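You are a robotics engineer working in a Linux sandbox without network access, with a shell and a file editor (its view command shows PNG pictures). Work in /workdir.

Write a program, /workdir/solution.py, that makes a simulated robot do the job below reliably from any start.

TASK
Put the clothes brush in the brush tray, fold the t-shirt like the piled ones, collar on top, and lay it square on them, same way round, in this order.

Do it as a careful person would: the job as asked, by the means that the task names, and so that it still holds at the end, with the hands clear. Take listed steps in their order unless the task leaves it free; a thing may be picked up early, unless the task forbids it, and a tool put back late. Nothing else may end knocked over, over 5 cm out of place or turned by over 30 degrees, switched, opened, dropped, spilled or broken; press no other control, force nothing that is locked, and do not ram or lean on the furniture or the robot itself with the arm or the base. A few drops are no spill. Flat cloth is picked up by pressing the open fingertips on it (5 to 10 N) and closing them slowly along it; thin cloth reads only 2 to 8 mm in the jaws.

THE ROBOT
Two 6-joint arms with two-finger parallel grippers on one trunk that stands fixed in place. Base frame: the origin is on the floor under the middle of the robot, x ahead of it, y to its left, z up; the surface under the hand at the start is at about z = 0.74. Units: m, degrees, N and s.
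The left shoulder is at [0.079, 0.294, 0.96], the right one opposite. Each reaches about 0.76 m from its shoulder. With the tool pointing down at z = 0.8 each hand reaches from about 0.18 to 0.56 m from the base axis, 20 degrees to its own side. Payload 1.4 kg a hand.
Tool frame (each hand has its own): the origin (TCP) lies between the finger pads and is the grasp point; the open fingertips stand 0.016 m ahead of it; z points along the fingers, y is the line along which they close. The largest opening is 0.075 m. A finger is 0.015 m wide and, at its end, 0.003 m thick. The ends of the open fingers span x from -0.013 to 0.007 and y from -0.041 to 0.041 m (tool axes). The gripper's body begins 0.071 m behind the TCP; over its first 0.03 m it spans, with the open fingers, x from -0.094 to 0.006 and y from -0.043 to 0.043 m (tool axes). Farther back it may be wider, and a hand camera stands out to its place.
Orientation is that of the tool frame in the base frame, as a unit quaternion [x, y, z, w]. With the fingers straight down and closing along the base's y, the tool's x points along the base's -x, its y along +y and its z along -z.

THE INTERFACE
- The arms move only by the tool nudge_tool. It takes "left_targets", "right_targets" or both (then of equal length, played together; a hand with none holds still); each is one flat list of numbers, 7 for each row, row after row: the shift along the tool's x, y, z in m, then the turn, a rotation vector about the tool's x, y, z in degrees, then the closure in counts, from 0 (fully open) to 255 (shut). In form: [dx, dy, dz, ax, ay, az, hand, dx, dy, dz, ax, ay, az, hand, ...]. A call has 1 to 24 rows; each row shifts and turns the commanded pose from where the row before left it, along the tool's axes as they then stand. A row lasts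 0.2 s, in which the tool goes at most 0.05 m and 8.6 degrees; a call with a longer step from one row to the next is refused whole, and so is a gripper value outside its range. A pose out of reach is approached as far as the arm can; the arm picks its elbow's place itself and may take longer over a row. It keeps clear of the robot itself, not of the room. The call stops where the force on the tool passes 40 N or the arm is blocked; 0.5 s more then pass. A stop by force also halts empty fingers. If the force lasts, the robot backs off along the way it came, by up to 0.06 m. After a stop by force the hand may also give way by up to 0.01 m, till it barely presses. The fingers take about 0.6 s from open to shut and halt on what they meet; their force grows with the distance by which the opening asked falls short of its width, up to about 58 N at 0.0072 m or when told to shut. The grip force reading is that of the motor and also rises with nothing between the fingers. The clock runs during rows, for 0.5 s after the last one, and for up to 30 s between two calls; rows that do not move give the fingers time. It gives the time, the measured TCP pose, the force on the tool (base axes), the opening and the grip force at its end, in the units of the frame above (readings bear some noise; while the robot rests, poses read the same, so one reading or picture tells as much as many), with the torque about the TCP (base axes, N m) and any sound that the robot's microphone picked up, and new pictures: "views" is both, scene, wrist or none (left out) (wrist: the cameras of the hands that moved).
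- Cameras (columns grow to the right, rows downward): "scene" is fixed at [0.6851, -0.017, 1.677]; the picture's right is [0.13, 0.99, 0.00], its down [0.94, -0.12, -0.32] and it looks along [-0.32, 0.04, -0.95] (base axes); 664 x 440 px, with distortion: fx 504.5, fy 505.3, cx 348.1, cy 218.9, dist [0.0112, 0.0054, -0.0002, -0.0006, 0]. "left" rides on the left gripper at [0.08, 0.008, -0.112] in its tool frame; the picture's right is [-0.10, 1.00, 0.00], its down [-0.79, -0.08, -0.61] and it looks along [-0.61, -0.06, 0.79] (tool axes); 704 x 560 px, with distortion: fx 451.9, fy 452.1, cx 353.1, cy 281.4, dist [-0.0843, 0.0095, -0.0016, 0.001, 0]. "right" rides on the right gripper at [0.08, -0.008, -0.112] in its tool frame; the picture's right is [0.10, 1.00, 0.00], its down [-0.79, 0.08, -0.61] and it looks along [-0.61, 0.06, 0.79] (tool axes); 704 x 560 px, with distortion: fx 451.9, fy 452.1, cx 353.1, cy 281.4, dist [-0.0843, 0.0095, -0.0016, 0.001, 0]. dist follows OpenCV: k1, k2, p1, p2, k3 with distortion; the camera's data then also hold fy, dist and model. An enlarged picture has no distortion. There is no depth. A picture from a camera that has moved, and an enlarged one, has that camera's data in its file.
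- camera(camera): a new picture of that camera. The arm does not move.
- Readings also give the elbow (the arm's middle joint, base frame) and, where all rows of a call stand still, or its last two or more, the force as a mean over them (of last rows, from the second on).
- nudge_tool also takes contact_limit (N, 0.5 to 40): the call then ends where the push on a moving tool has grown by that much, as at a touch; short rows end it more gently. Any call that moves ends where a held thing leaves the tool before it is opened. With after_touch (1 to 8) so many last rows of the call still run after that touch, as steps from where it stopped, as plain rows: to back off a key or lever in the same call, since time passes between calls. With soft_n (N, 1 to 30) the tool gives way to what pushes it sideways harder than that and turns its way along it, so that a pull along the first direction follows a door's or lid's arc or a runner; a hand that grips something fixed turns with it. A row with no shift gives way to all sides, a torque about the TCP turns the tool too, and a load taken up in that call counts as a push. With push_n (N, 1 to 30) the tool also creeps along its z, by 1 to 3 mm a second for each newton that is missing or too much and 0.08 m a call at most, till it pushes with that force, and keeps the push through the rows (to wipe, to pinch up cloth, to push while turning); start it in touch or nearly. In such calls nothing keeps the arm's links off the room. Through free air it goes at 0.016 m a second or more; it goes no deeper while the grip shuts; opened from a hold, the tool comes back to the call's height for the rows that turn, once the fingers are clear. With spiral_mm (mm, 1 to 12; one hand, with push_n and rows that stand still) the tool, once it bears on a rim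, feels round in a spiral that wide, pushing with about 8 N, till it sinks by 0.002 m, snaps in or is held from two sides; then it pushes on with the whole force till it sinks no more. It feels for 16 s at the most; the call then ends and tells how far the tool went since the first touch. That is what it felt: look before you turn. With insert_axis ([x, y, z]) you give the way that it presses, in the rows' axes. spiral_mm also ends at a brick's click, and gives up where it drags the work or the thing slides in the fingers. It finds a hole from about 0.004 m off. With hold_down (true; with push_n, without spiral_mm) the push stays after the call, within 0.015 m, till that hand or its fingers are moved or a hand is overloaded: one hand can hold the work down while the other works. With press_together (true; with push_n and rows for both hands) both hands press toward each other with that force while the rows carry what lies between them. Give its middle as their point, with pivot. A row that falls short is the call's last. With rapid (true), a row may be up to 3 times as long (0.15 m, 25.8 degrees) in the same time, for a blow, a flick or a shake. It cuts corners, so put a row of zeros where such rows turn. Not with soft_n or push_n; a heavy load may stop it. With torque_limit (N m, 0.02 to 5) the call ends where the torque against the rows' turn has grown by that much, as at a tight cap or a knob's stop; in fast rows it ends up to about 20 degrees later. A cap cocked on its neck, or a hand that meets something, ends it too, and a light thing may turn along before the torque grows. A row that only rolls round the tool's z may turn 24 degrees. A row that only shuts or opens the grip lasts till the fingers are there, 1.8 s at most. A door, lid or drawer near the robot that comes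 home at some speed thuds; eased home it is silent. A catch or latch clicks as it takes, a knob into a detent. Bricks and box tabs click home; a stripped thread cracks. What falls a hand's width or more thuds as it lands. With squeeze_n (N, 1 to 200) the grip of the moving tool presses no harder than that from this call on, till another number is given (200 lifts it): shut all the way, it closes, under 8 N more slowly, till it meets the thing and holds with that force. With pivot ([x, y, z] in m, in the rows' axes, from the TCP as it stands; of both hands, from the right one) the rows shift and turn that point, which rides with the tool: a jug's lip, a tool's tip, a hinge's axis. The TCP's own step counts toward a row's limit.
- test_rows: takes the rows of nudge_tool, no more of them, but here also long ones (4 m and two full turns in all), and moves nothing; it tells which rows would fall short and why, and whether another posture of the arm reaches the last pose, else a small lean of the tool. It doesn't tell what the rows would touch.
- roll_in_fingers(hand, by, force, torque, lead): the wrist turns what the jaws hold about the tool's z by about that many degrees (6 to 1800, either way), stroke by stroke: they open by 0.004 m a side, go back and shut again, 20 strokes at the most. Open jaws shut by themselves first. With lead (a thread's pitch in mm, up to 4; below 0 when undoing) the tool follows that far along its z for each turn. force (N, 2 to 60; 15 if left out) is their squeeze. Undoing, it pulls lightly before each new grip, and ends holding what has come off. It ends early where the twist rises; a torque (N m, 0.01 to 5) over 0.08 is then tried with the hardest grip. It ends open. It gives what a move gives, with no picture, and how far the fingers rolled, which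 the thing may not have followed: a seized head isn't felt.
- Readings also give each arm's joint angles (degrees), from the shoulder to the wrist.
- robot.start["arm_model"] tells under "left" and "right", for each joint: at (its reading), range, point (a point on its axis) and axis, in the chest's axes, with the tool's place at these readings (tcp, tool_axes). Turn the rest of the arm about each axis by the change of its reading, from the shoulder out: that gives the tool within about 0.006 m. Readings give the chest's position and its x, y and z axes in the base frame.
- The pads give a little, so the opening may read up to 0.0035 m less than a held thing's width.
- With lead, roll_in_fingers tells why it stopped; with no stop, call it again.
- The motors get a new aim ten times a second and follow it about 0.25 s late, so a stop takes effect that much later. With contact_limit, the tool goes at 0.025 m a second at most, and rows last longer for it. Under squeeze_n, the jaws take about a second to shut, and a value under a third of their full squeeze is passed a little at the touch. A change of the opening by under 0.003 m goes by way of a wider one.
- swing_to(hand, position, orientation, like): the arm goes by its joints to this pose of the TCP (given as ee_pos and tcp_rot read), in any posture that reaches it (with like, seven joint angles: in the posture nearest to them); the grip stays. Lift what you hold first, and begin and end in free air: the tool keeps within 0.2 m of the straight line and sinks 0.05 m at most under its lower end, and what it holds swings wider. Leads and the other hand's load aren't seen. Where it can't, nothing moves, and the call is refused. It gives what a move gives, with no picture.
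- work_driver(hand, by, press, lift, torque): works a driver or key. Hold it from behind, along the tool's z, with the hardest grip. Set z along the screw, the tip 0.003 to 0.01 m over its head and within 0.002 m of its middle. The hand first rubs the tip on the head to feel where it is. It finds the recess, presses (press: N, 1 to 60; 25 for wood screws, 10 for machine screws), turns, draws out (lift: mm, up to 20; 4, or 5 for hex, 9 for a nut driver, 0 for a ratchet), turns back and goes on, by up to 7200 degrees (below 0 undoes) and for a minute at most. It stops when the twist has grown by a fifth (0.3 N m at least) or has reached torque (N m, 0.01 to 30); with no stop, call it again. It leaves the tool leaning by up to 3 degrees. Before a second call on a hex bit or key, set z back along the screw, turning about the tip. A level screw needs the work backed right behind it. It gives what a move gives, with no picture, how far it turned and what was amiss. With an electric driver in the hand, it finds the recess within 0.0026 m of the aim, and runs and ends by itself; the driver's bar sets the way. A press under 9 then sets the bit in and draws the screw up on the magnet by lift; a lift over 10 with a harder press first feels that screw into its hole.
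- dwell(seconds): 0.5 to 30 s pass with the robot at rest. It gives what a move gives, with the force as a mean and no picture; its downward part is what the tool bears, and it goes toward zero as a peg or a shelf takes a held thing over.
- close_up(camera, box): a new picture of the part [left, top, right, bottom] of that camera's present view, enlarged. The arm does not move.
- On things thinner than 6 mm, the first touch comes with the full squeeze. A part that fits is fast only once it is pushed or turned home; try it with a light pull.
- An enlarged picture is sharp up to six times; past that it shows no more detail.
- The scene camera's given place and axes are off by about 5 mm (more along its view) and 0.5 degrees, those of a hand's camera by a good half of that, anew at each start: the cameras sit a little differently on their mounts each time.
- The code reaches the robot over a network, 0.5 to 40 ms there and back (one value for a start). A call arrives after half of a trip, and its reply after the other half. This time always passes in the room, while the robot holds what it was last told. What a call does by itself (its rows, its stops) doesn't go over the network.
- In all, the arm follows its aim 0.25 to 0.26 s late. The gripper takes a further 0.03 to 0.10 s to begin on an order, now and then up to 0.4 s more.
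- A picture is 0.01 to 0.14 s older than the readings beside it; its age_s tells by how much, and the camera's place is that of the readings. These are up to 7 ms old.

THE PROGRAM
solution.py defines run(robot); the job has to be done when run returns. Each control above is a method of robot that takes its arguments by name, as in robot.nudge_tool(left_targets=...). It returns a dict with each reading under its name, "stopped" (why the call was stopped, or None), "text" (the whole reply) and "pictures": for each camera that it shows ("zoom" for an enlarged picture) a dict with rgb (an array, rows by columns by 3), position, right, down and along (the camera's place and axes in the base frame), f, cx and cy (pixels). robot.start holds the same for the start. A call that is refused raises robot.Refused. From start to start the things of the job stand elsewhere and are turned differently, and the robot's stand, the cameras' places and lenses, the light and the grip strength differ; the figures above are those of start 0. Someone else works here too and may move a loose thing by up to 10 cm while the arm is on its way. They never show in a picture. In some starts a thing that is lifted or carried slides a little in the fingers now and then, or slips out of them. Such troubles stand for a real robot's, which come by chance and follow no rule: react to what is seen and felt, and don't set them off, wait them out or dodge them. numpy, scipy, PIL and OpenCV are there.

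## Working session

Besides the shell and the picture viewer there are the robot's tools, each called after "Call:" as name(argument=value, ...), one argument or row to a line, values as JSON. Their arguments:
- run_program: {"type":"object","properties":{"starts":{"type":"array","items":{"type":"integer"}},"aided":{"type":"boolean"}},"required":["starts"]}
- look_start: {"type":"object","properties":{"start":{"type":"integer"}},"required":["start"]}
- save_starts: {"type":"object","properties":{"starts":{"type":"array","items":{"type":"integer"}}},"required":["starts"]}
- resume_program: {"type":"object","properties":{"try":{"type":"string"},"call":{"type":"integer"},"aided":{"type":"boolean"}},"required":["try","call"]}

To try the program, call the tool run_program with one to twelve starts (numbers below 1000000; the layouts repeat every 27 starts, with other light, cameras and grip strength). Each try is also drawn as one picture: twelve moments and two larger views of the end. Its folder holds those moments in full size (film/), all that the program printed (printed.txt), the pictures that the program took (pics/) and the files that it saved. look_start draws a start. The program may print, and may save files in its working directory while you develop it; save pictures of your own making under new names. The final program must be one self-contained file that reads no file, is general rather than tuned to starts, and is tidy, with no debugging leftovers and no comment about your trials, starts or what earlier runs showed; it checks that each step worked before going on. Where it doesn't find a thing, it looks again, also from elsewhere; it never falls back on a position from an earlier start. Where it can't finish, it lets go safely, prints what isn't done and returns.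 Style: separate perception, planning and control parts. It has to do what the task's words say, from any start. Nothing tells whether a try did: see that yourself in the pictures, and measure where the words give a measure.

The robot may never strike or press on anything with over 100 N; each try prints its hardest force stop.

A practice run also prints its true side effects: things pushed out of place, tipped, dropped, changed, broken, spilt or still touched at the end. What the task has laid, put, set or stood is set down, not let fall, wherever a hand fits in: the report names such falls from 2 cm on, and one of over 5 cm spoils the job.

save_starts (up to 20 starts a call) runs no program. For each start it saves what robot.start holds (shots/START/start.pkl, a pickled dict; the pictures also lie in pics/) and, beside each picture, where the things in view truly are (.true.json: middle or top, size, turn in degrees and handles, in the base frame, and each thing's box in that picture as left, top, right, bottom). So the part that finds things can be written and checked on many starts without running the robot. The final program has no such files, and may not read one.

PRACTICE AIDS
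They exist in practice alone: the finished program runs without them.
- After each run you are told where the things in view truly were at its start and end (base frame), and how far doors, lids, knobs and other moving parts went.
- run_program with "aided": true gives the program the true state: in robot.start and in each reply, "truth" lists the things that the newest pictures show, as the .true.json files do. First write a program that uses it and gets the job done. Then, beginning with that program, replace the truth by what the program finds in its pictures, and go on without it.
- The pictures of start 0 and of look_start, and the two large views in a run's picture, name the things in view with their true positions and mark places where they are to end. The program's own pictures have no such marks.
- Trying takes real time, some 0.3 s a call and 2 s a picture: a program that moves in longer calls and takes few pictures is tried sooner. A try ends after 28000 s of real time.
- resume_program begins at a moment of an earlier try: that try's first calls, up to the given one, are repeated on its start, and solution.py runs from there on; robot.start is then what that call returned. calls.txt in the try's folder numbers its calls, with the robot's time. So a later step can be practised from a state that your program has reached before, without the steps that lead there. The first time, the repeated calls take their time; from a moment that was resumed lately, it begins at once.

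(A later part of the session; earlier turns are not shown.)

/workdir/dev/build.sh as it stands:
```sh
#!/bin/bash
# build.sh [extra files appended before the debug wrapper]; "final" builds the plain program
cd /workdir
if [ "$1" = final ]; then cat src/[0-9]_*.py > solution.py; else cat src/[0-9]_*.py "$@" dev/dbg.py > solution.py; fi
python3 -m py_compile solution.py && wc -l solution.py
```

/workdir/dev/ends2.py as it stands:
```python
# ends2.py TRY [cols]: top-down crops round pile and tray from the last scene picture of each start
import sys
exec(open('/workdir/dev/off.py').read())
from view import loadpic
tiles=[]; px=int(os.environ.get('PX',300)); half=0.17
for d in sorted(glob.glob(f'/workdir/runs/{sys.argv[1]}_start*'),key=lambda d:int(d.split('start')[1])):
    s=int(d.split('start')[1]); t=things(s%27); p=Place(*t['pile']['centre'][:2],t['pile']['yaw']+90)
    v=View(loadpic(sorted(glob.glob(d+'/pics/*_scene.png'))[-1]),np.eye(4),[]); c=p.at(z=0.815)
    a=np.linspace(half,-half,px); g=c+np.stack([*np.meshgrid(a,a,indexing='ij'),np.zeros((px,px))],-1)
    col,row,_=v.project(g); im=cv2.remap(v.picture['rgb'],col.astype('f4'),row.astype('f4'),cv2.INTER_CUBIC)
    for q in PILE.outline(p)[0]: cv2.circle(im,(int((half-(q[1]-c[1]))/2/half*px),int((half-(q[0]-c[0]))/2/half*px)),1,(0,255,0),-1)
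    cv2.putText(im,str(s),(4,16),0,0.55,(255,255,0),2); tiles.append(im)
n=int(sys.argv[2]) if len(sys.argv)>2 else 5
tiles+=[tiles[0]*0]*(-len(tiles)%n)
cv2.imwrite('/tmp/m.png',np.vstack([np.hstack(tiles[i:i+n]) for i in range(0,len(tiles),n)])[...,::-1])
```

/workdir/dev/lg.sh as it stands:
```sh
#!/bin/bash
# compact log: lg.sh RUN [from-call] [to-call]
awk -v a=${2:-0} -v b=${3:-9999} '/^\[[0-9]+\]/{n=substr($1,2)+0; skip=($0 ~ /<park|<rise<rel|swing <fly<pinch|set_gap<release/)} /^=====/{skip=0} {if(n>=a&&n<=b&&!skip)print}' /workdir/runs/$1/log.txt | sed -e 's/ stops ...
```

Call:
run_program(
  starts=[168,166,145,142,146,156,141,153,158],
  aided=true,
)

```text
start 168: the program ran to its end; ended at 35 s after 39 calls; force stops 0; side effects: none; picture: runs/054_start168/film.png
truly, at the start (base frame, m): clothes brush middle [0.47, 0.04, 0.761], turned -25.0 degrees; brush tray top [0.574, -0.296, 0.744], turned -81.0 degrees; purple t-shirt middle [0.469, 0.14, 0.742], its own corners (two of the hem, then the upper outer ends) [[0.209, -0.042, 0.742], [0.209, 0.322, 0.743], [0.596, 0.415, 0.743], [0.596, -0.135, 0.743]], the middle of its top edge [0.693, 0.14, 0.742], 100% lying open; folded purple t-shirt middle [0.333, -0.331, 0.792], turned -92.0 degrees; folded purple t-shirt middle [0.33, -0.332, 0.771], turned -91.0 degrees; folded purple t-shirt middle [0.336, -0.339, 0.75], turned -94.0 degrees; brush tray middle [0.574, -0.296, 0.752], turned -81.0 degrees
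truly, at the end (base frame, m): clothes brush middle [0.574, -0.298, 0.761], turned -80.0 degrees; brush tray top [0.574, -0.296, 0.744], turned -81.0 degrees; purple t-shirt middle [0.469, 0.14, 0.742], its own corners (two of the hem, then the upper outer ends) [[0.209, -0.042, 0.742], [0.209, 0.322, 0.742], [0.596, 0.415, 0.742], [0.596, -0.135, 0.743]], the middle of its top edge [0.693, 0.14, 0.742], 100% lying open; folded purple t-shirt middle [0.333, -0.331, 0.792], turned -92.0 degrees; folded purple t-shirt middle [0.33, -0.332, 0.771], turned -91.0 degrees; folded purple t-shirt middle [0.336, -0.339, 0.75], turned -94.0 degrees

start 166: the program ran to its end; ended at 36 s after 39 calls; force stops 0; side effects: none; picture: runs/054_start166/film.png
truly, at the start (base frame, m): clothes brush middle [0.52, 0.09, 0.761], turned -25.0 degrees; brush tray top [0.721, -0.203, 0.744], turned -82.0 degrees; purple t-shirt middle [0.519, 0.19, 0.742], its own corners (two of the hem, then the upper outer ends) [[0.259, 0.008, 0.742], [0.259, 0.372, 0.743], [0.646, 0.465, 0.743], [0.646, -0.085, 0.743]], the middle of its top edge [0.743, 0.19, 0.742], 100% lying open; folded purple t-shirt middle [0.378, -0.247, 0.792], turned -90.0 degrees; folded purple t-shirt middle [0.378, -0.246, 0.771], turned -88.0 degrees; folded purple t-shirt middle [0.382, -0.253, 0.75], turned -91.0 degrees
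truly, at the end (base frame, m): clothes brush middle [0.741, -0.197, 0.761], turned -81.0 degrees; brush tray top [0.721, -0.203, 0.744], turned -82.0 degrees; purple t-shirt middle [0.519, 0.19, 0.742], its own corners (two of the hem, then the upper outer ends) [[0.26, 0.007, 0.742], [0.259, 0.372, 0.742], [0.646, 0.465, 0.742], [0.646, -0.084, 0.742]], the middle of its top edge [0.743, 0.19, 0.742], 100% lying open; folded purple t-shirt middle [0.378, -0.247, 0.792], turned -90.0 degrees; folded purple t-shirt middle [0.378, -0.246, 0.771], turned -88.0 degrees; folded purple t-shirt middle [0.382, -0.253, 0.75], turned -91.0 degrees

start 145: the program ran to its end; ended at 39 s after 39 calls; force stops 0; side effects: none; picture: runs/054_start145/film.png
truly, at the start (base frame, m): clothes brush middle [0.47, 0.09, 0.761], turned -25.0 degrees; brush tray top [0.685, -0.241, 0.744], turned -52.0 degrees; purple t-shirt middle [0.469, 0.19, 0.742], its own corners (two of the hem, then the upper outer ends) [[0.209, 0.008, 0.742], [0.209, 0.372, 0.743], [0.596, 0.465, 0.743], [0.596, -0.085, 0.743]], the middle of its top edge [0.693, 0.19, 0.742], 100% lying open; folded purple t-shirt middle [0.333, -0.254, 0.792], turned -89.0 degrees; folded purple t-shirt middle [0.334, -0.252, 0.771], turned -88.0 degrees; folded purple t-shirt middle [0.337, -0.259, 0.75], turned -90.0 degrees
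truly, at the end (base frame, m): clothes brush middle [0.685, -0.242, 0.761], turned -43.0 degrees; brush tray top [0.687, -0.241, 0.744], turned -51.0 degrees; purple t-shirt middle [0.47, 0.19, 0.742], its own corners (two of the hem, then the upper outer ends) [[0.215, 0.005, 0.742], [0.209, 0.37, 0.742], [0.596, 0.465, 0.742], [0.595, -0.084, 0.742]], the middle of its top edge [0.693, 0.19, 0.742], 100% lying open; folded purple t-shirt middle [0.333, -0.254, 0.792], turned -89.0 degrees; folded purple t-shirt middle [0.334, -0.252, 0.771], turned -88.0 degrees; folded purple t-shirt middle [0.337, -0.259, 0.75], turned -90.0 degrees

start 142: the program ran to its end; ended at 36 s after 39 calls; force stops 0; side effects: none; picture: runs/054_start142/film.png
truly, at the start (base frame, m): clothes brush middle [0.517, 0.097, 0.761], turned -12.0 degrees; brush tray top [0.658, -0.208, 0.744], turned -121.0 degrees; purple t-shirt middle [0.519, 0.19, 0.742], its own corners (two of the hem, then the upper outer ends) [[0.259, 0.008, 0.742], [0.259, 0.372, 0.743], [0.646, 0.465, 0.743], [0.646, -0.085, 0.743]], the middle of its top edge [0.743, 0.19, 0.742], 100% lying open; folded purple t-shirt middle [0.383, -0.24, 0.792], turned -88.0 degrees; folded purple t-shirt middle [0.384, -0.238, 0.771], turned -87.0 degrees; folded purple t-shirt middle [0.388, -0.245, 0.75], turned -90.0 degrees; brush tray middle [0.658, -0.208, 0.752], turned -121.0 degrees
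truly, at the end (base frame, m): clothes brush middle [0.653, -0.207, 0.761], turned 50.0 degrees; brush tray top [0.658, -0.208, 0.744], turned -121.0 degrees; purple t-shirt middle [0.519, 0.19, 0.742], its own corners (two of the hem, then the upper outer ends) [[0.259, 0.008, 0.742], [0.259, 0.372, 0.742], [0.646, 0.465, 0.742], [0.645, -0.084, 0.742]], the middle of its top edge [0.743, 0.19, 0.742], 100% lying open; folded purple t-shirt middle [0.383, -0.24, 0.792], turned -88.0 degrees; folded purple t-shirt middle [0.384, -0.238, 0.771], turned -87.0 degrees; folded purple t-shirt middle [0.388, -0.245, 0.75], turned -90.0 degrees

start 146: the program ran to its end; ended at 35 s after 39 calls; force stops 0; side effects: none; picture: runs/054_start146/film.png
truly, at the start (base frame, m): clothes brush middle [0.462, 0.094, 0.761], turned -26.0 degrees; brush tray top [0.587, -0.259, 0.744], turned -108.0 degrees; purple t-shirt middle [0.469, 0.19, 0.742], its own corners (two of the hem, then the upper outer ends) [[0.209, 0.008, 0.742], [0.209, 0.372, 0.743], [0.596, 0.465, 0.743], [0.596, -0.085, 0.743]], the middle of its top edge [0.693, 0.19, 0.742], 100% lying open; folded purple t-shirt middle [0.334, -0.263, 0.792], turned -91.0 degrees; folded purple t-shirt middle [0.332, -0.263, 0.771], turned -90.0 degrees; folded purple t-shirt middle [0.337, -0.271, 0.75], turned -93.0 degrees; brush tray middle [0.587, -0.259, 0.752], turned -108.0 degrees
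truly, at the end (base frame, m): clothes brush middle [0.577, -0.264, 0.761], turned 71.0 degrees; brush tray top [0.587, -0.259, 0.744], turned -108.0 degrees; purple t-shirt middle [0.469, 0.19, 0.742], its own corners (two of the hem, then the upper outer ends) [[0.209, 0.008, 0.742], [0.209, 0.372, 0.742], [0.596, 0.465, 0.742], [0.596, -0.085, 0.742]], the middle of its top edge [0.693, 0.19, 0.742], 100% lying open; folded purple t-shirt middle [0.334, -0.263, 0.792], turned -91.0 degrees; folded purple t-shirt middle [0.332, -0.263, 0.771], turned -90.0 degrees; folded purple t-shirt middle [0.337, -0.271, 0.75], turned -93.0 degrees

start 156: the program ran to its end; ended at 36 s after 39 calls; force stops 0; side effects: none; picture: runs/054_start156/film.png
truly, at the start (base frame, m): clothes brush middle [0.468, 0.157, 0.761], turned -9.0 degrees; brush tray top [0.556, -0.198, 0.744], turned -83.0 degrees; purple t-shirt middle [0.469, 0.24, 0.742], its own corners (two of the hem, then the upper outer ends) [[0.209, 0.058, 0.742], [0.209, 0.422, 0.743], [0.596, 0.515, 0.743], [0.596, -0.035, 0.743]], the middle of its top edge [0.693, 0.24, 0.742], 100% lying open; folded purple t-shirt middle [0.328, -0.216, 0.792], turned -92.0 degrees; folded purple t-shirt middle [0.325, -0.217, 0.771], turned -91.0 degrees; folded purple t-shirt middle [0.331, -0.225, 0.75], turned -94.0 degrees; brush tray middle [0.556, -0.198, 0.752], turned -83.0 degrees
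truly, at the end (base frame, m): clothes brush middle [0.56, -0.194, 0.761], turned -82.0 degrees; brush tray top [0.557, -0.198, 0.744], turned -83.0 degrees; purple t-shirt middle [0.467, 0.227, 0.742], its own corners (two of the hem, then the upper outer ends) [[0.203, 0.053, 0.742], [0.217, 0.417, 0.742], [0.594, 0.498, 0.742], [0.588, -0.049, 0.742]], the middle of its top edge [0.689, 0.223, 0.742], 100% lying open; folded purple t-shirt middle [0.328, -0.216, 0.792], turned -92.0 degrees; folded purple t-shirt middle [0.325, -0.217, 0.771], turned -91.0 degrees; folded purple t-shirt middle [0.331, -0.225, 0.75], turned -94.0 degrees

start 141: the program ran to its end; ended at 40 s after 39 calls; force stops 0; side effects: none; picture: runs/054_start141/film.png
truly, at the start (base frame, m): clothes brush middle [0.47, 0.04, 0.761], turned -25.0 degrees; brush tray top [0.574, -0.296, 0.744], turned -81.0 degrees; purple t-shirt middle [0.469, 0.14, 0.742], its own corners (two of the hem, then the upper outer ends) [[0.209, -0.042, 0.742], [0.209, 0.322, 0.743], [0.596, 0.415, 0.743], [0.596, -0.135, 0.743]], the middle of its top edge [0.693, 0.14, 0.742], 100% lying open; folded purple t-shirt middle [0.333, -0.331, 0.792], turned -92.0 degrees; folded purple t-shirt middle [0.33, -0.332, 0.771], turned -91.0 degrees; folded purple t-shirt middle [0.336, -0.339, 0.75], turned -94.0 degrees; brush tray middle [0.574, -0.296, 0.752], turned -81.0 degrees
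truly, at the end (base frame, m): clothes brush middle [0.569, -0.3, 0.761], turned 99.0 degrees; brush tray top [0.574, -0.296, 0.744], turned -81.0 degrees; purple t-shirt middle [0.469, 0.14, 0.742], its own corners (two of the hem, then the upper outer ends) [[0.209, -0.042, 0.742], [0.209, 0.322, 0.743], [0.596, 0.415, 0.742], [0.596, -0.135, 0.743]], the middle of its top edge [0.693, 0.14, 0.742], 100% lying open; folded purple t-shirt middle [0.333, -0.331, 0.792], turned -92.0 degrees; folded purple t-shirt middle [0.33, -0.332, 0.771], turned -91.0 degrees; folded purple t-shirt middle [0.336, -0.339, 0.75], turned -94.0 degrees

start 153: the program ran to its end; ended at 36 s after 39 calls; force stops 0; side effects: none; picture: runs/054_start153/film.png
truly, at the start (base frame, m): clothes brush middle [0.47, 0.14, 0.761], turned -25.0 degrees; brush tray top [0.621, -0.244, 0.744], turned -101.0 degrees; purple t-shirt middle [0.469, 0.24, 0.742], its own corners (two of the hem, then the upper outer ends) [[0.209, 0.058, 0.742], [0.209, 0.422, 0.743], [0.596, 0.515, 0.743], [0.596, -0.035, 0.743]], the middle of its top edge [0.693, 0.24, 0.742], 100% lying open; folded purple t-shirt middle [0.333, -0.228, 0.792], turned -91.0 degrees; folded purple t-shirt middle [0.331, -0.228, 0.771], turned -90.0 degrees; folded purple t-shirt middle [0.336, -0.235, 0.75], turned -92.0 degrees
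truly, at the end (base frame, m): clothes brush middle [0.634, -0.232, 0.761], turned -98.0 degrees; brush tray top [0.624, -0.245, 0.744], turned -101.0 degrees; purple t-shirt middle [0.468, 0.233, 0.742], its own corners (two of the hem, then the upper outer ends) [[0.211, 0.052, 0.742], [0.213, 0.417, 0.742], [0.593, 0.506, 0.742], [0.593, -0.039, 0.741]], the middle of its top edge [0.689, 0.232, 0.742], 100% lying open; folded purple t-shirt middle [0.333, -0.228, 0.792], turned -91.0 degrees; folded purple t-shirt middle [0.331, -0.228, 0.771], turned -90.0 degrees; folded purple t-shirt middle [0.336, -0.235, 0.75], turned -92.0 degrees

start 158: the program ran to its end; ended at 35 s after 39 calls; force stops 0; side effects: none; picture: runs/054_start158/film.png
truly, at the start (base frame, m): clothes brush middle [0.472, 0.038, 0.761], turned -12.0 degrees; brush tray top [0.662, -0.302, 0.744], turned -90.0 degrees; purple t-shirt middle [0.469, 0.14, 0.742], its own corners (two of the hem, then the upper outer ends) [[0.209, -0.042, 0.742], [0.209, 0.322, 0.743], [0.596, 0.415, 0.743], [0.596, -0.135, 0.743]], the middle of its top edge [0.693, 0.14, 0.742], 100% lying open; folded purple t-shirt middle [0.334, -0.242, 0.792], turned -88.0 degrees; folded purple t-shirt middle [0.336, -0.239, 0.771], turned -87.0 degrees; folded purple t-shirt middle [0.339, -0.247, 0.75], turned -90.0 degrees; brush tray middle [0.662, -0.302, 0.752], turned -90.0 degrees
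truly, at the end (base frame, m): clothes brush middle [0.669, -0.311, 0.761], turned -90.0 degrees; brush tray top [0.662, -0.302, 0.744], turned -90.0 degrees; purple t-shirt middle [0.469, 0.14, 0.742], its own corners (two of the hem, then the upper outer ends) [[0.209, -0.042, 0.742], [0.209, 0.322, 0.742], [0.596, 0.415, 0.742], [0.596, -0.135, 0.742]], the middle of its top edge [0.693, 0.14, 0.742], 100% lying open; folded purple t-shirt middle [0.334, -0.242, 0.792], turned -88.0 degrees; folded purple t-shirt middle [0.336, -0.239, 0.771], turned -87.0 degrees; folded purple t-shirt middle [0.339, -0.247, 0.75], turned -90.0 degrees
```

```bash
cd /workdir && dev/build.sh final; for s in 168 141 146 156 153; do echo "== $s"; dev/lg.sh 054_start$s 22 33 | grep -v "shirt\|^fit TRAY\|cam scene\|tray {" | sed 's/<stow_brush.*t=/ t=/; s/<carry_brush.*t=/ t=/' | cut -c1-110; done
```

```text
1284 solution.py
== 168
[22] swing <fly<sight_brush<reach_for_brush t=17.7  
r [0.465 0.049 0.902] e[0 4 2] a3 F[-6 -5 -2] gap 0.075
[23] nudge <sight_brush<reach_for_brush t=18.6  
r [0.463 0.043 0.831] e[-2 -3  2] a1 F[-7 -6 -1] gap 0.075
[24] cam right <sight_brush<reach_for_brush<carry_brush
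fit BRUSH (0.464 0.046 -24.7) -> (0.471 0.046 -25.4) 0.92
[25] nudge <reach_for_brush t=20.0  
r [0.466 0.05  0.771] e[-1 -2  3] a1 F[ 0 -1  2] gap 0.0642
[26] nudge <seize t=22.5  
r [0.468 0.052 0.809] e[ 0  0 -4] a0 F[ 0  0 -2] gap 0.0415
[27] nudge  t=24.4  
r [ 0.554 -0.121  0.83 ] e[ 1 -1 -4] a1 F[ 1 -1 -3] gap 0.0415
TRUE clothes brush {m: [0.553, -0.131, 0.797], 'yaw': -52.0, 'tilt': 5}
[29] nudge  t=26.2  
r [ 0.57  -0.29   0.831] e[-4  0 -3] a1 F[-1 -1 -2] gap 0.0415
TRUE clothes brush {m: [0.567, -0.297, 0.8], 'yaw': -79.0, 'tilt': 5}
[31] nudge  t=27.0  
r [ 0.572 -0.291  0.804] e[-6 -1  2] a1 F[ 0 -1  1] gap 0.0415
[32] nudge  t=28.1  
r [ 0.575 -0.293  0.779] e[-4 -3 13] a2 F[-3  1 17] gap 0.0419
[33] nudge <set_gap<unhand t=30.3  
r [ 0.576 -0.294  0.783] e[-3 -4 17] a2 F[0 0 0] gap 0.0497
== 141
[22] swing <fly<sight_brush<reach_for_brush t=18.2  
r [0.468 0.043 0.901] e[-1  3  1] a2 F[-8 -7 -2] gap 0.0748
[23] nudge <sight_brush<reach_for_brush t=19.2  
r [0.467 0.036 0.832] e[-2 -4  3] a1 F[-6 -6  0] gap 0.0748
[24] cam right <sight_brush<reach_for_brush<carry_brush
fit BRUSH (0.469 0.040 -25.4) -> (0.474 0.045 -26.6) 0.98
[25] nudge <reach_for_brush t=20.7  
r [0.473 0.048 0.77 ] e[ 0 -2  4] a1 F[0 1 1] gap 0.0638
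[26] nudge <seize t=23.1  
r [0.477 0.05  0.81 ] e[ 3  1 -2] a1 F[-2 -2 -1] gap 0.0421
[27] nudge  t=27.5  
r [ 0.546 -0.124  0.83 ] e[-4  0 -4] a2 F[ 9  3 -1] gap 0.0421
TRUE clothes brush {m: [0.546, -0.124, 0.82], 'yaw': -142.0, 'tilt': 13}
[29] nudge  t=31.8  
r [ 0.57  -0.299  0.835] e[ 1 -2  1] a2 F[-8  0 -1] gap 0.0421
TRUE clothes brush {m: [0.569, -0.302, 0.826], 'yaw': 100.0, 'tilt': 2}
[31] nudge  t=32.6  
r [ 0.562 -0.296  0.801] e[-6 -1  3] a2 F[-2  0  0] gap 0.0421
[32] nudge  t=33.8  
r [ 0.569 -0.297  0.769] e[-4  0  4] a1 F[-6  0  6] gap 0.0421
[33] nudge <set_gap<unhand t=35.7  
r [ 0.569 -0.298  0.771] e[-4 -1  6] a1 F[-1  0  0] gap 0.0496
== 146
[22] swing <fly<sight_brush<reach_for_brush t=17.1  
r [0.439 0.108 0.902] e[-1  3  2] a2 F[-6 -7 -2] gap 0.075
[23] nudge <sight_brush<reach_for_brush t=18.1  
r [0.435 0.103 0.824] e[-5 -3  1] a2 F[0 0 2] gap 0.075
[24] cam right <sight_brush<reach_for_brush<carry_brush
fit BRUSH (0.464 0.097 -26.2) -> (0.455 0.106 -25.2) 0.84
[25] nudge <reach_for_brush t=19.4  
r [0.468 0.1   0.771] e[-2 -2  2] a1 F[-6 -7  1] gap 0.0639
[26] nudge <seize t=21.9  
r [0.47  0.103 0.81 ] e[ 0  1 -4] a0 F[ 0  0 -3] gap 0.0422
[27] nudge  t=24.4  
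r [ 0.559 -0.081  0.829] e[-3 -3 -5] a3 F[ 2  2 -2] gap 0.0422
TRUE clothes brush {m: [0.546, -0.093, 0.813], 'yaw': 22.0, 'tilt': 1}
[29] nudge  t=26.8  
r [ 0.59  -0.263  0.836] e[ 6 -3  2] a2 F[-8  0  0] gap 0.0422
TRUE clothes brush {m: [0.582, -0.271, 0.824], 'yaw': 71.0, 'tilt': 4}
[31] nudge  t=27.6  
r [ 0.574 -0.261  0.799] e[-6 -3  2] a2 F[-1  0  1] gap 0.0422
[32] nudge  t=28.7  
r [ 0.586 -0.258  0.771] e[-4 -1  6] a1 F[-7 -1  7] gap 0.042
[33] nudge <set_gap<unhand t=29.9  
r [ 0.588 -0.257  0.769] e[-2  1  3] a1 F[-7 -1  2] gap 0.0501
== 156
[22] swing <fly<sight_brush<reach_for_brush t=17.1  
r [0.438 0.152 0.901] e[-4  0  1] a2 F[-6 -7 -2] gap 0.0753
[23] nudge <sight_brush<reach_for_brush t=18.0  
r [0.437 0.149 0.824] e[-5 -3 -1] a2 F[0 0 2] gap 0.0753
[24] cam right <sight_brush<reach_for_brush<carry_brush
fit BRUSH (0.468 0.160 -8.6) -> (0.475 0.163 -9.5) 0.79
[25] nudge <reach_for_brush t=19.4  
r [0.474 0.169 0.778] e[1 2 4] a1 F[-7 -7  1] gap 0.064
[26] nudge <seize t=23.2  
r [0.474 0.168 0.814] e[ 1  1 -5] a0 F[ 1  2 -4] gap 0.0447
[27] nudge  t=25.2  
r [ 0.54  -0.01   0.836] e[-1  4 -1] a1 F[ 6  3 -2] gap 0.0447
TRUE clothes brush {m: [0.535, -0.016, 0.821], 'yaw': -44.0, 'tilt': 2}
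[29] nudge  t=26.9  
r [ 0.56  -0.192  0.835] e[ 2  2 -1] a1 F[-5 -2 -1] gap 0.0447
TRUE clothes brush {m: [0.555, -0.194, 0.823], 'yaw': -80.0, 'tilt': 5}
[31] nudge  t=27.7  
r [ 0.549 -0.197  0.803] e[-7 -1  2] a2 F[0 0 0] gap 0.0447
[32] nudge  t=29.6  
r [ 0.562 -0.193  0.774] e[-1  0  2] a1 F[-4 -2  3] gap 0.044
[33] nudge <set_gap<unhand t=30.7  
r [ 0.562 -0.193  0.773] e[-1  1  2] a0 F[0 1 2] gap 0.05
== 153
[22] swing <fly<sight_brush<reach_for_brush t=17.5  
r [0.468 0.131 0.902] e[1 0 2] a2 F[-6 -6 -1] gap 0.0749
[23] nudge <sight_brush<reach_for_brush t=18.5  
r [0.466 0.128 0.833] e[-2 -2  2] a1 F[-1 -1  2] gap 0.0749
[24] cam right <sight_brush<reach_for_brush<carry_brush
fit BRUSH (0.473 0.143 -25.0) -> (0.472 0.159 -25.3) 1.00
[25] nudge <reach_for_brush t=20.1  
r [0.482 0.157 0.777] e[ 1 -1  6] a1 F[-2 -2  6] gap 0.0643
[26] nudge <seize t=24.0  
r [0.482 0.157 0.811] e[ 1 -1 -5] a0 F[ 0  0 -3] gap 0.0436
[27] nudge  t=26.0  
r [ 0.593 -0.038  0.833] e[-1  4 -6] a1 F[ 8  4 -1] gap 0.0436
TRUE clothes brush {m: [0.586, -0.038, 0.818], 'yaw': -62.0, 'tilt': 5}
[29] nudge  t=27.8  
r [ 0.621 -0.237  0.835] e[ 0  3 -4] a1 F[ 7  2 -1] gap 0.0436
TRUE clothes brush {m: [0.621, -0.231, 0.821], 'yaw': -98.0, 'tilt': 4}
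[31] nudge  t=28.6  
r [ 0.617 -0.242  0.807] e[-5  1  1] a1 F[-3 -2  1] gap 0.0436
[32] nudge  t=29.7  
r [ 0.622 -0.24   0.775] e[-3  1  1] a1 F[-8 -1  3] gap 0.0437
[33] nudge <set_gap<unhand t=30.8  
r [ 0.623 -0.24   0.774] e[-2  2  1] a1 F[-5 -2  3] gap 0.0504
```

```bash
cd /workdir && dev/build.sh final && cp solution.py /tmp/solution_055.py && diff /tmp/solution_049.py solution.py
```

```text
1284 solution.py
37a38
> SAG = 0.02              # how far it may slide down in the jaws and still be held
574c575,578
<     """A low path from one hold to another; it bows away from the pile, or else rises over it."""
---
>     """A low path from one hold to another, which rises towards its end to clear the tray's rim.
> 
>     It bows away from the pile, or else rises over that too.
>     """
579a584
>         pos[2] += np.interp(np.linalg.norm((end - pos) * FLAT), (0.22, 0.28), (SAG, 0))
```

Call:
run_program(
  starts=[177,178,179,180,181,182,183,184,185,186,187,188],
)

```text
start 177: the program ran to its end; ended at 193 s after 149 calls; force stops 0; side effects: none; picture: runs/055_start177/film.png
truly, at the start (base frame, m): clothes brush middle [0.47, 0.14, 0.761], turned -25.0 degrees; brush tray top [0.569, -0.2, 0.744], turned -95.0 degrees; purple t-shirt middle [0.469, 0.24, 0.742], its own corners (two of the hem, then the upper outer ends) [[0.209, 0.058, 0.742], [0.209, 0.422, 0.743], [0.596, 0.515, 0.743], [0.596, -0.035, 0.743]], the middle of its top edge [0.693, 0.24, 0.742], 100% lying open; folded purple t-shirt middle [0.334, -0.216, 0.792], turned -90.0 degrees; folded purple t-shirt middle [0.334, -0.214, 0.771], turned -89.0 degrees; folded purple t-shirt middle [0.337, -0.222, 0.75], turned -91.0 degrees; brush tray middle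 [0.569, -0.2, 0.752], turned -95.0 degrees
truly, at the end (base frame, m): clothes brush middle [0.553, -0.19, 0.761], turned 83.0 degrees; brush tray top [0.565, -0.2, 0.744], turned -94.0 degrees; purple t-shirt middle [0.333, -0.203, 0.817], its own corners (two of the hem, then the upper outer ends) [[0.419, -0.127, 0.806], [0.427, -0.264, 0.804], [0.393, -0.153, 0.827], [0.372, -0.272, 0.832]], the middle of its top edge [0.454, -0.209, 0.802], 27% lying open; folded purple t-shirt middle [0.334, -0.216, 0.792], turned -90.0 degrees; folded purple t-shirt middle [0.334, -0.214, 0.771], turned -89.0 degrees; folded purple t-shirt middle [0.337, -0.222, 0.75], turned -91.0 degrees

start 178: the program ran to its end; ended at 182 s after 141 calls; force stops 0; side effects: none; picture: runs/055_start178/film.png
truly, at the start (base frame, m): clothes brush middle [0.47, 0.037, 0.761], turned -14.0 degrees; brush tray top [0.659, -0.282, 0.744], turned -106.0 degrees; purple t-shirt middle [0.469, 0.14, 0.742], its own corners (two of the hem, then the upper outer ends) [[0.209, -0.042, 0.742], [0.209, 0.322, 0.743], [0.596, 0.415, 0.743], [0.596, -0.135, 0.743]], the middle of its top edge [0.693, 0.14, 0.742], 100% lying open; folded purple t-shirt middle [0.331, -0.314, 0.792], turned -88.0 degrees; folded purple t-shirt middle [0.332, -0.312, 0.771], turned -87.0 degrees; folded purple t-shirt middle [0.336, -0.319, 0.75], turned -90.0 degrees
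truly, at the end (base frame, m): clothes brush middle [0.657, -0.284, 0.761], turned -102.0 degrees; brush tray top [0.659, -0.282, 0.744], turned -106.0 degrees; purple t-shirt middle [0.324, -0.319, 0.816], its own corners (two of the hem, then the upper outer ends) [[0.442, -0.271, 0.804], [0.464, -0.393, 0.805], [0.35, -0.264, 0.825], [0.35, -0.377, 0.816]], the middle of its top edge [0.44, -0.309, 0.814], 26% lying open; folded purple t-shirt middle [0.331, -0.314, 0.792], turned -88.0 degrees; folded purple t-shirt middle [0.332, -0.312, 0.771], turned -87.0 degrees; folded purple t-shirt middle [0.336, -0.319, 0.75], turned -90.0 degrees

start 179: the program ran to its end; ended at 178 s after 152 calls; force stops 0; side effects: none; picture: runs/055_start179/film.png
truly, at the start (base frame, m): clothes brush middle [0.47, 0.04, 0.761], turned -25.0 degrees; brush tray top [0.644, -0.334, 0.744], turned -93.0 degrees; purple t-shirt middle [0.469, 0.14, 0.742], its own corners (two of the hem, then the upper outer ends) [[0.209, -0.042, 0.742], [0.209, 0.322, 0.743], [0.596, 0.415, 0.743], [0.596, -0.135, 0.743]], the middle of its top edge [0.693, 0.14, 0.742], 100% lying open; folded purple t-shirt middle [0.331, -0.301, 0.792], turned -89.0 degrees; folded purple t-shirt middle [0.332, -0.299, 0.771], turned -88.0 degrees; folded purple t-shirt middle [0.335, -0.307, 0.75], turned -90.0 degrees; brush tray middle [0.644, -0.334, 0.752], turned -93.0 degrees
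truly, at the end (base frame, m): clothes brush middle [0.652, -0.336, 0.761], turned -88.0 degrees; brush tray top [0.644, -0.334, 0.744], turned -93.0 degrees; purple t-shirt middle [0.339, -0.308, 0.815], its own corners (two of the hem, then the upper outer ends) [[0.475, -0.254, 0.806], [0.443, -0.394, 0.808], [0.373, -0.274, 0.807], [0.394, -0.325, 0.817]], the middle of its top edge [0.448, -0.331, 0.81], 28% lying open; folded purple t-shirt middle [0.331, -0.301, 0.792], turned -89.0 degrees; folded purple t-shirt middle [0.332, -0.299, 0.771], turned -88.0 degrees; folded purple t-shirt middle [0.335, -0.307, 0.75], turned -90.0 degrees

start 180: the program ran to its end; ended at 183 s after 143 calls; force stops 0; side effects: none; picture: runs/055_start180/film.png
truly, at the start (base frame, m): clothes brush middle [0.47, 0.14, 0.761], turned -25.0 degrees; brush tray top [0.621, -0.244, 0.744], turned -101.0 degrees; purple t-shirt middle [0.469, 0.24, 0.742], its own corners (two of the hem, then the upper outer ends) [[0.209, 0.058, 0.742], [0.209, 0.422, 0.743], [0.596, 0.515, 0.743], [0.596, -0.035, 0.743]], the middle of its top edge [0.693, 0.24, 0.742], 100% lying open; folded purple t-shirt middle [0.333, -0.228, 0.792], turned -91.0 degrees; folded purple t-shirt middle [0.331, -0.228, 0.771], turned -90.0 degrees; folded purple t-shirt middle [0.336, -0.235, 0.75], turned -92.0 degrees
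truly, at the end (base frame, m): clothes brush middle [0.633, -0.236, 0.761], turned -89.0 degrees; brush tray top [0.621, -0.244, 0.744], turned -101.0 degrees; purple t-shirt middle [0.334, -0.228, 0.817], its own corners (two of the hem, then the upper outer ends) [[0.457, -0.186, 0.803], [0.438, -0.303, 0.809], [0.384, -0.182, 0.824], [0.365, -0.266, 0.814]], the middle of its top edge [0.453, -0.23, 0.805], 26% lying open; folded purple t-shirt middle [0.333, -0.228, 0.792], turned -91.0 degrees; folded purple t-shirt middle [0.331, -0.228, 0.771], turned -90.0 degrees; folded purple t-shirt middle [0.336, -0.235, 0.75], turned -92.0 degrees

start 181: the program ran to its end; ended at 175 s after 141 calls; force stops 0; side effects: none; picture: runs/055_start181/film.png
truly, at the start (base frame, m): clothes brush middle [0.47, 0.09, 0.761], turned -25.0 degrees; brush tray top [0.588, -0.279, 0.744], turned -65.0 degrees; purple t-shirt middle [0.469, 0.19, 0.742], its own corners (two of the hem, then the upper outer ends) [[0.209, 0.008, 0.742], [0.209, 0.372, 0.743], [0.596, 0.465, 0.743], [0.596, -0.085, 0.743]], the middle of its top edge [0.693, 0.19, 0.742], 100% lying open; folded purple t-shirt middle [0.326, -0.256, 0.792], turned -90.0 degrees; folded purple t-shirt middle [0.327, -0.255, 0.771], turned -89.0 degrees; folded purple t-shirt middle [0.33, -0.263, 0.75], turned -91.0 degrees; brush tray middle [0.588, -0.279, 0.752], turned -65.0 degrees
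truly, at the end (base frame, m): clothes brush middle [0.579, -0.272, 0.761], turned -66.0 degrees; brush tray top [0.588, -0.279, 0.744], turned -65.0 degrees; purple t-shirt middle [0.318, -0.242, 0.817], its own corners (two of the hem, then the upper outer ends) [[0.404, -0.183, 0.812], [0.417, -0.306, 0.814], [0.386, -0.242, 0.822], [0.351, -0.307, 0.82]], the middle of its top edge [0.431, -0.238, 0.804], 26% lying open; folded purple t-shirt middle [0.326, -0.256, 0.792], turned -90.0 degrees; folded purple t-shirt middle [0.327, -0.255, 0.771], turned -89.0 degrees; folded purple t-shirt middle [0.33, -0.263, 0.75], turned -91.0 degrees

start 182: the program ran to its end; ended at 168 s after 132 calls; force stops 0; side effects: none; picture: runs/055_start182/film.png
truly, at the start (base frame, m): clothes brush middle [0.52, 0.09, 0.761], turned -25.0 degrees; brush tray top [0.643, -0.305, 0.744], turned -102.0 degrees; purple t-shirt middle [0.519, 0.19, 0.742], its own corners (two of the hem, then the upper outer ends) [[0.259, 0.008, 0.742], [0.259, 0.372, 0.743], [0.646, 0.465, 0.743], [0.646, -0.085, 0.743]], the middle of its top edge [0.743, 0.19, 0.742], 100% lying open; folded purple t-shirt middle [0.375, -0.238, 0.792], turned -89.0 degrees; folded purple t-shirt middle [0.376, -0.235, 0.771], turned -87.0 degrees; folded purple t-shirt middle [0.38, -0.243, 0.75], turned -90.0 degrees
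truly, at the end (base frame, m): clothes brush middle [0.654, -0.302, 0.761], turned -90.0 degrees; brush tray top [0.643, -0.305, 0.744], turned -102.0 degrees; purple t-shirt middle [0.371, -0.232, 0.814], its own corners (two of the hem, then the upper outer ends) [[0.495, -0.182, 0.811], [0.498, -0.305, 0.811], [0.422, -0.198, 0.814], [0.418, -0.294, 0.817]], the middle of its top edge [0.485, -0.239, 0.809], 28% lying open; folded purple t-shirt middle [0.375, -0.238, 0.792], turned -89.0 degrees; folded purple t-shirt middle [0.376, -0.235, 0.771], turned -87.0 degrees; folded purple t-shirt middle [0.38, -0.243, 0.75], turned -90.0 degrees

start 183: the program ran to its end; ended at 172 s after 143 calls; force stops 0; side effects: none; picture: runs/055_start183/film.png
truly, at the start (base frame, m): clothes brush middle [0.468, 0.157, 0.761], turned -9.0 degrees; brush tray top [0.556, -0.198, 0.744], turned -83.0 degrees; purple t-shirt middle [0.469, 0.24, 0.742], its own corners (two of the hem, then the upper outer ends) [[0.209, 0.058, 0.742], [0.209, 0.422, 0.743], [0.596, 0.515, 0.743], [0.596, -0.035, 0.743]], the middle of its top edge [0.693, 0.24, 0.742], 100% lying open; folded purple t-shirt middle [0.328, -0.216, 0.792], turned -92.0 degrees; folded purple t-shirt middle [0.325, -0.217, 0.771], turned -91.0 degrees; folded purple t-shirt middle [0.331, -0.225, 0.75], turned -94.0 degrees; brush tray middle [0.556, -0.198, 0.752], turned -83.0 degrees
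truly, at the end (base frame, m): clothes brush middle [0.556, -0.2, 0.761], turned -81.0 degrees; brush tray top [0.556, -0.198, 0.744], turned -83.0 degrees; purple t-shirt middle [0.324, -0.214, 0.815], its own corners (two of the hem, then the upper outer ends) [[0.431, -0.144, 0.804], [0.435, -0.303, 0.812], [0.381, -0.186, 0.814], [0.352, -0.268, 0.817]], the middle of its top edge [0.439, -0.233, 0.807], 27% lying open; folded purple t-shirt middle [0.328, -0.216, 0.792], turned -92.0 degrees; folded purple t-shirt middle [0.325, -0.217, 0.771], turned -91.0 degrees; folded purple t-shirt middle [0.331, -0.225, 0.75], turned -94.0 degrees

start 184: the program ran to its end; ended at 178 s after 142 calls; force stops 0; side effects: none; picture: runs/055_start184/film.png
truly, at the start (base frame, m): clothes brush middle [0.464, 0.131, 0.761], turned -13.0 degrees; brush tray top [0.62, -0.167, 0.744], turned -99.0 degrees; purple t-shirt middle [0.469, 0.24, 0.742], its own corners (two of the hem, then the upper outer ends) [[0.209, 0.058, 0.742], [0.209, 0.422, 0.743], [0.596, 0.515, 0.743], [0.596, -0.035, 0.743]], the middle of its top edge [0.693, 0.24, 0.742], 100% lying open; folded purple t-shirt middle [0.334, -0.216, 0.792], turned -90.0 degrees; folded purple t-shirt middle [0.334, -0.214, 0.771], turned -89.0 degrees; folded purple t-shirt middle [0.337, -0.222, 0.75], turned -91.0 degrees; brush tray middle [0.62, -0.167, 0.752], turned -99.0 degrees
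truly, at the end (base frame, m): clothes brush middle [0.624, -0.166, 0.761], turned -99.0 degrees; brush tray top [0.62, -0.167, 0.744], turned -99.0 degrees; purple t-shirt middle [0.323, -0.212, 0.817], its own corners (two of the hem, then the upper outer ends) [[0.408, -0.148, 0.809], [0.449, -0.303, 0.804], [0.371, -0.174, 0.833], [0.35, -0.271, 0.818]], the middle of its top edge [0.444, -0.21, 0.804], 27% lying open; folded purple t-shirt middle [0.334, -0.216, 0.792], turned -90.0 degrees; folded purple t-shirt middle [0.334, -0.214, 0.771], turned -89.0 degrees; folded purple t-shirt middle [0.337, -0.222, 0.75], turned -91.0 degrees

start 185: the program ran to its end; ended at 172 s after 140 calls; force stops 0; side effects: none; picture: runs/055_start185/film.png
truly, at the start (base frame, m): clothes brush middle [0.472, 0.038, 0.761], turned -12.0 degrees; brush tray top [0.662, -0.302, 0.744], turned -90.0 degrees; purple t-shirt middle [0.469, 0.14, 0.742], its own corners (two of the hem, then the upper outer ends) [[0.209, -0.042, 0.742], [0.209, 0.322, 0.743], [0.596, 0.415, 0.743], [0.596, -0.135, 0.743]], the middle of its top edge [0.693, 0.14, 0.742], 100% lying open; folded purple t-shirt middle [0.334, -0.242, 0.792], turned -88.0 degrees; folded purple t-shirt middle [0.336, -0.239, 0.771], turned -87.0 degrees; folded purple t-shirt middle [0.339, -0.247, 0.75], turned -90.0 degrees; brush tray middle [0.662, -0.302, 0.752], turned -90.0 degrees
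truly, at the end (base frame, m): clothes brush middle [0.67, -0.31, 0.761], turned -93.0 degrees; brush tray top [0.662, -0.302, 0.744], turned -90.0 degrees; purple t-shirt middle [0.332, -0.248, 0.814], its own corners (two of the hem, then the upper outer ends) [[0.447, -0.18, 0.81], [0.46, -0.322, 0.812], [0.371, -0.194, 0.811], [0.354, -0.298, 0.822]], the middle of its top edge [0.449, -0.256, 0.813], 27% lying open; folded purple t-shirt middle [0.334, -0.242, 0.792], turned -88.0 degrees; folded purple t-shirt middle [0.336, -0.239, 0.771], turned -87.0 degrees; folded purple t-shirt middle [0.339, -0.247, 0.75], turned -90.0 degrees

start 186: the program ran to its end; ended at 150 s after 118 calls; force stops 0; side effects: none; picture: runs/055_start186/film.png
truly, at the start (base frame, m): clothes brush middle [0.52, 0.09, 0.761], turned -25.0 degrees; brush tray top [0.629, -0.244, 0.744], turned -82.0 degrees; purple t-shirt middle [0.519, 0.19, 0.742], its own corners (two of the hem, then the upper outer ends) [[0.259, 0.008, 0.742], [0.259, 0.372, 0.743], [0.646, 0.465, 0.743], [0.646, -0.085, 0.743]], the middle of its top edge [0.743, 0.19, 0.742], 100% lying open; folded purple t-shirt middle [0.384, -0.266, 0.792], turned -90.0 degrees; folded purple t-shirt middle [0.384, -0.264, 0.771], turned -89.0 degrees; folded purple t-shirt middle [0.387, -0.272, 0.75], turned -91.0 degrees
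truly, at the end (base frame, m): clothes brush middle [0.63, -0.232, 0.761], turned -75.0 degrees; brush tray top [0.629, -0.244, 0.744], turned -82.0 degrees; purple t-shirt middle [0.388, -0.26, 0.818], its own corners (two of the hem, then the upper outer ends) [[0.463, -0.192, 0.817], [0.481, -0.332, 0.815], [0.454, -0.234, 0.817], [0.436, -0.327, 0.826]], the middle of its top edge [0.506, -0.283, 0.8], 28% lying open; folded purple t-shirt middle [0.384, -0.266, 0.792], turned -90.0 degrees; folded purple t-shirt middle [0.384, -0.264, 0.771], turned -89.0 degrees; folded purple t-shirt middle [0.387, -0.272, 0.75], turned -91.0 degrees

start 187: the program ran to its end; ended at 140 s after 117 calls; force stops 0; side effects: none; picture: runs/055_start187/film.png
truly, at the start (base frame, m): clothes brush middle [0.522, 0.094, 0.761], turned -7.0 degrees; brush tray top [0.623, -0.269, 0.744], turned -96.0 degrees; purple t-shirt middle [0.519, 0.19, 0.742], its own corners (two of the hem, then the upper outer ends) [[0.259, 0.008, 0.742], [0.259, 0.372, 0.743], [0.646, 0.465, 0.743], [0.646, -0.085, 0.743]], the middle of its top edge [0.743, 0.19, 0.742], 100% lying open; folded purple t-shirt middle [0.377, -0.251, 0.792], turned -89.0 degrees; folded purple t-shirt middle [0.378, -0.249, 0.771], turned -88.0 degrees; folded purple t-shirt middle [0.38, -0.257, 0.75], turned -90.0 degrees; brush tray middle [0.623, -0.269, 0.752], turned -96.0 degrees
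truly, at the end (base frame, m): clothes brush middle [0.622, -0.255, 0.761], turned -93.0 degrees; brush tray top [0.623, -0.269, 0.744], turned -96.0 degrees; purple t-shirt middle [0.379, -0.234, 0.814], its own corners (two of the hem, then the upper outer ends) [[0.484, -0.162, 0.804], [0.497, -0.332, 0.807], [0.438, -0.218, 0.811], [0.418, -0.298, 0.819]], the middle of its top edge [0.498, -0.235, 0.809], 28% lying open; folded purple t-shirt middle [0.377, -0.251, 0.792], turned -89.0 degrees; folded purple t-shirt middle [0.378, -0.249, 0.771], turned -88.0 degrees; folded purple t-shirt middle [0.38, -0.257, 0.75], turned -90.0 degrees

start 188: the program ran to its end; ended at 152 s after 125 calls; force stops 0; side effects: none; picture: runs/055_start188/film.png
truly, at the start (base frame, m): clothes brush middle [0.47, 0.14, 0.761], turned -25.0 degrees; brush tray top [0.596, -0.259, 0.744], turned -93.0 degrees; purple t-shirt middle [0.469, 0.24, 0.742], its own corners (two of the hem, then the upper outer ends) [[0.209, 0.058, 0.742], [0.209, 0.422, 0.743], [0.596, 0.515, 0.743], [0.596, -0.035, 0.743]], the middle of its top edge [0.693, 0.24, 0.742], 100% lying open; folded purple t-shirt middle [0.334, -0.216, 0.792], turned -90.0 degrees; folded purple t-shirt middle [0.334, -0.214, 0.771], turned -89.0 degrees; folded purple t-shirt middle [0.337, -0.222, 0.75], turned -91.0 degrees; brush tray middle [0.596, -0.259, 0.752], turned -93.0 degrees
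truly, at the end (base frame, m): clothes brush middle [0.603, -0.26, 0.761], turned -92.0 degrees; brush tray top [0.597, -0.259, 0.744], turned -93.0 degrees; purple t-shirt middle [0.348, -0.216, 0.816], its own corners (two of the hem, then the upper outer ends) [[0.446, -0.158, 0.803], [0.453, -0.303, 0.804], [0.388, -0.198, 0.82], [0.398, -0.273, 0.825]], the middle of its top edge [0.465, -0.215, 0.792], 27% lying open; folded purple t-shirt middle [0.334, -0.216, 0.792], turned -90.0 degrees; folded purple t-shirt middle [0.334, -0.214, 0.771], turned -89.0 degrees; folded purple t-shirt middle [0.337, -0.222, 0.75], turned -91.0 degrees
```

```bash
cd /workdir; cat runs/055_start*/printed.txt; for s in runs/055_start*; do echo "${s#runs/}: $(ls $s/pics/*.png | sed 's/.*\///; s/.png//; s/_scene/s/; s/_left/L/; s/_right/R/' | tail -n +15 | head -9 | tr '\n' ' ')"; done; V=1 python3 dev/over.py 055; PX=380 python3 dev/ends2.py 055 6
```

```text
055_start177: 026R 032s 034s 043s 044s 045s 048L 061s 062s 
055_start178: 026R 031s 033s 042s 043s 044s 047L 059s 060s 
055_start179: 026R 036s 037s 040R 045s 047s 056s 057s 058s 
055_start180: 026R 032s 034s 043s 044s 045s 048L 061s 062s 
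055_start181: 026R 031s 033s 042s 043s 044s 047L 061s 062s 
055_start182: 026R 032s 034s 043s 044s 045s 048L 060s 061s 
055_start183: 026R 031s 033s 042s 043s 044s 047L 060s 061s 
055_start184: 026R 031s 033s 042s 043s 044s 047L 060s 061s 
055_start185: 026R 031s 033s 042s 043s 044s 047L 060s 061s 
055_start186: 026R 031s 033s 042s 043s 044s 047L 060s 061s 
055_start187: 026R 031s 033s 042s 043s 044s 047L 059s 060s 
055_start188: 026R 031s 033s 042s 043s 044s 047L 060s 061s 
177 far 132 near 122 left 126 right  95 width 222 at fold 198 at collar 222
178 far 129 near 126 left 121 right 113 width 234 at fold 219 at collar 234
179 far 144 near 126 left 108 right 132 width 240 at fold 209 at collar 237
180 far 143 near 126 left 120 right 113 width 234 at fold 201 at collar 234
181 far 134 near 132 left 119 right 110 width 229 at fold 212 at collar 228
182 far 125 near 129 left 118 right 113 width 231 at fold 210 at collar 231
183 far 126 near 127 left 119 right 112 width 232 at fold 209 at collar 232
184 far 126 near 132 left 108 right 107 width 216 at fold 207 at collar 216
186 far 131 near 117 left 127 right 112 width 240 at fold 195 at collar 240
187 far 134 near 121 left 132 right 116 width 249 at fold 216 at collar 246
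188 far 141 near 122 left 108 right 117 width 225 at fold 198 at collar 225
055 11 mean far 133 near 125 left 119 right 113 width 232 at fold 207 at collar 231
055 11 max  far 144 near 132 left 132 right 132 width 249 at fold 219 at collar 246
```

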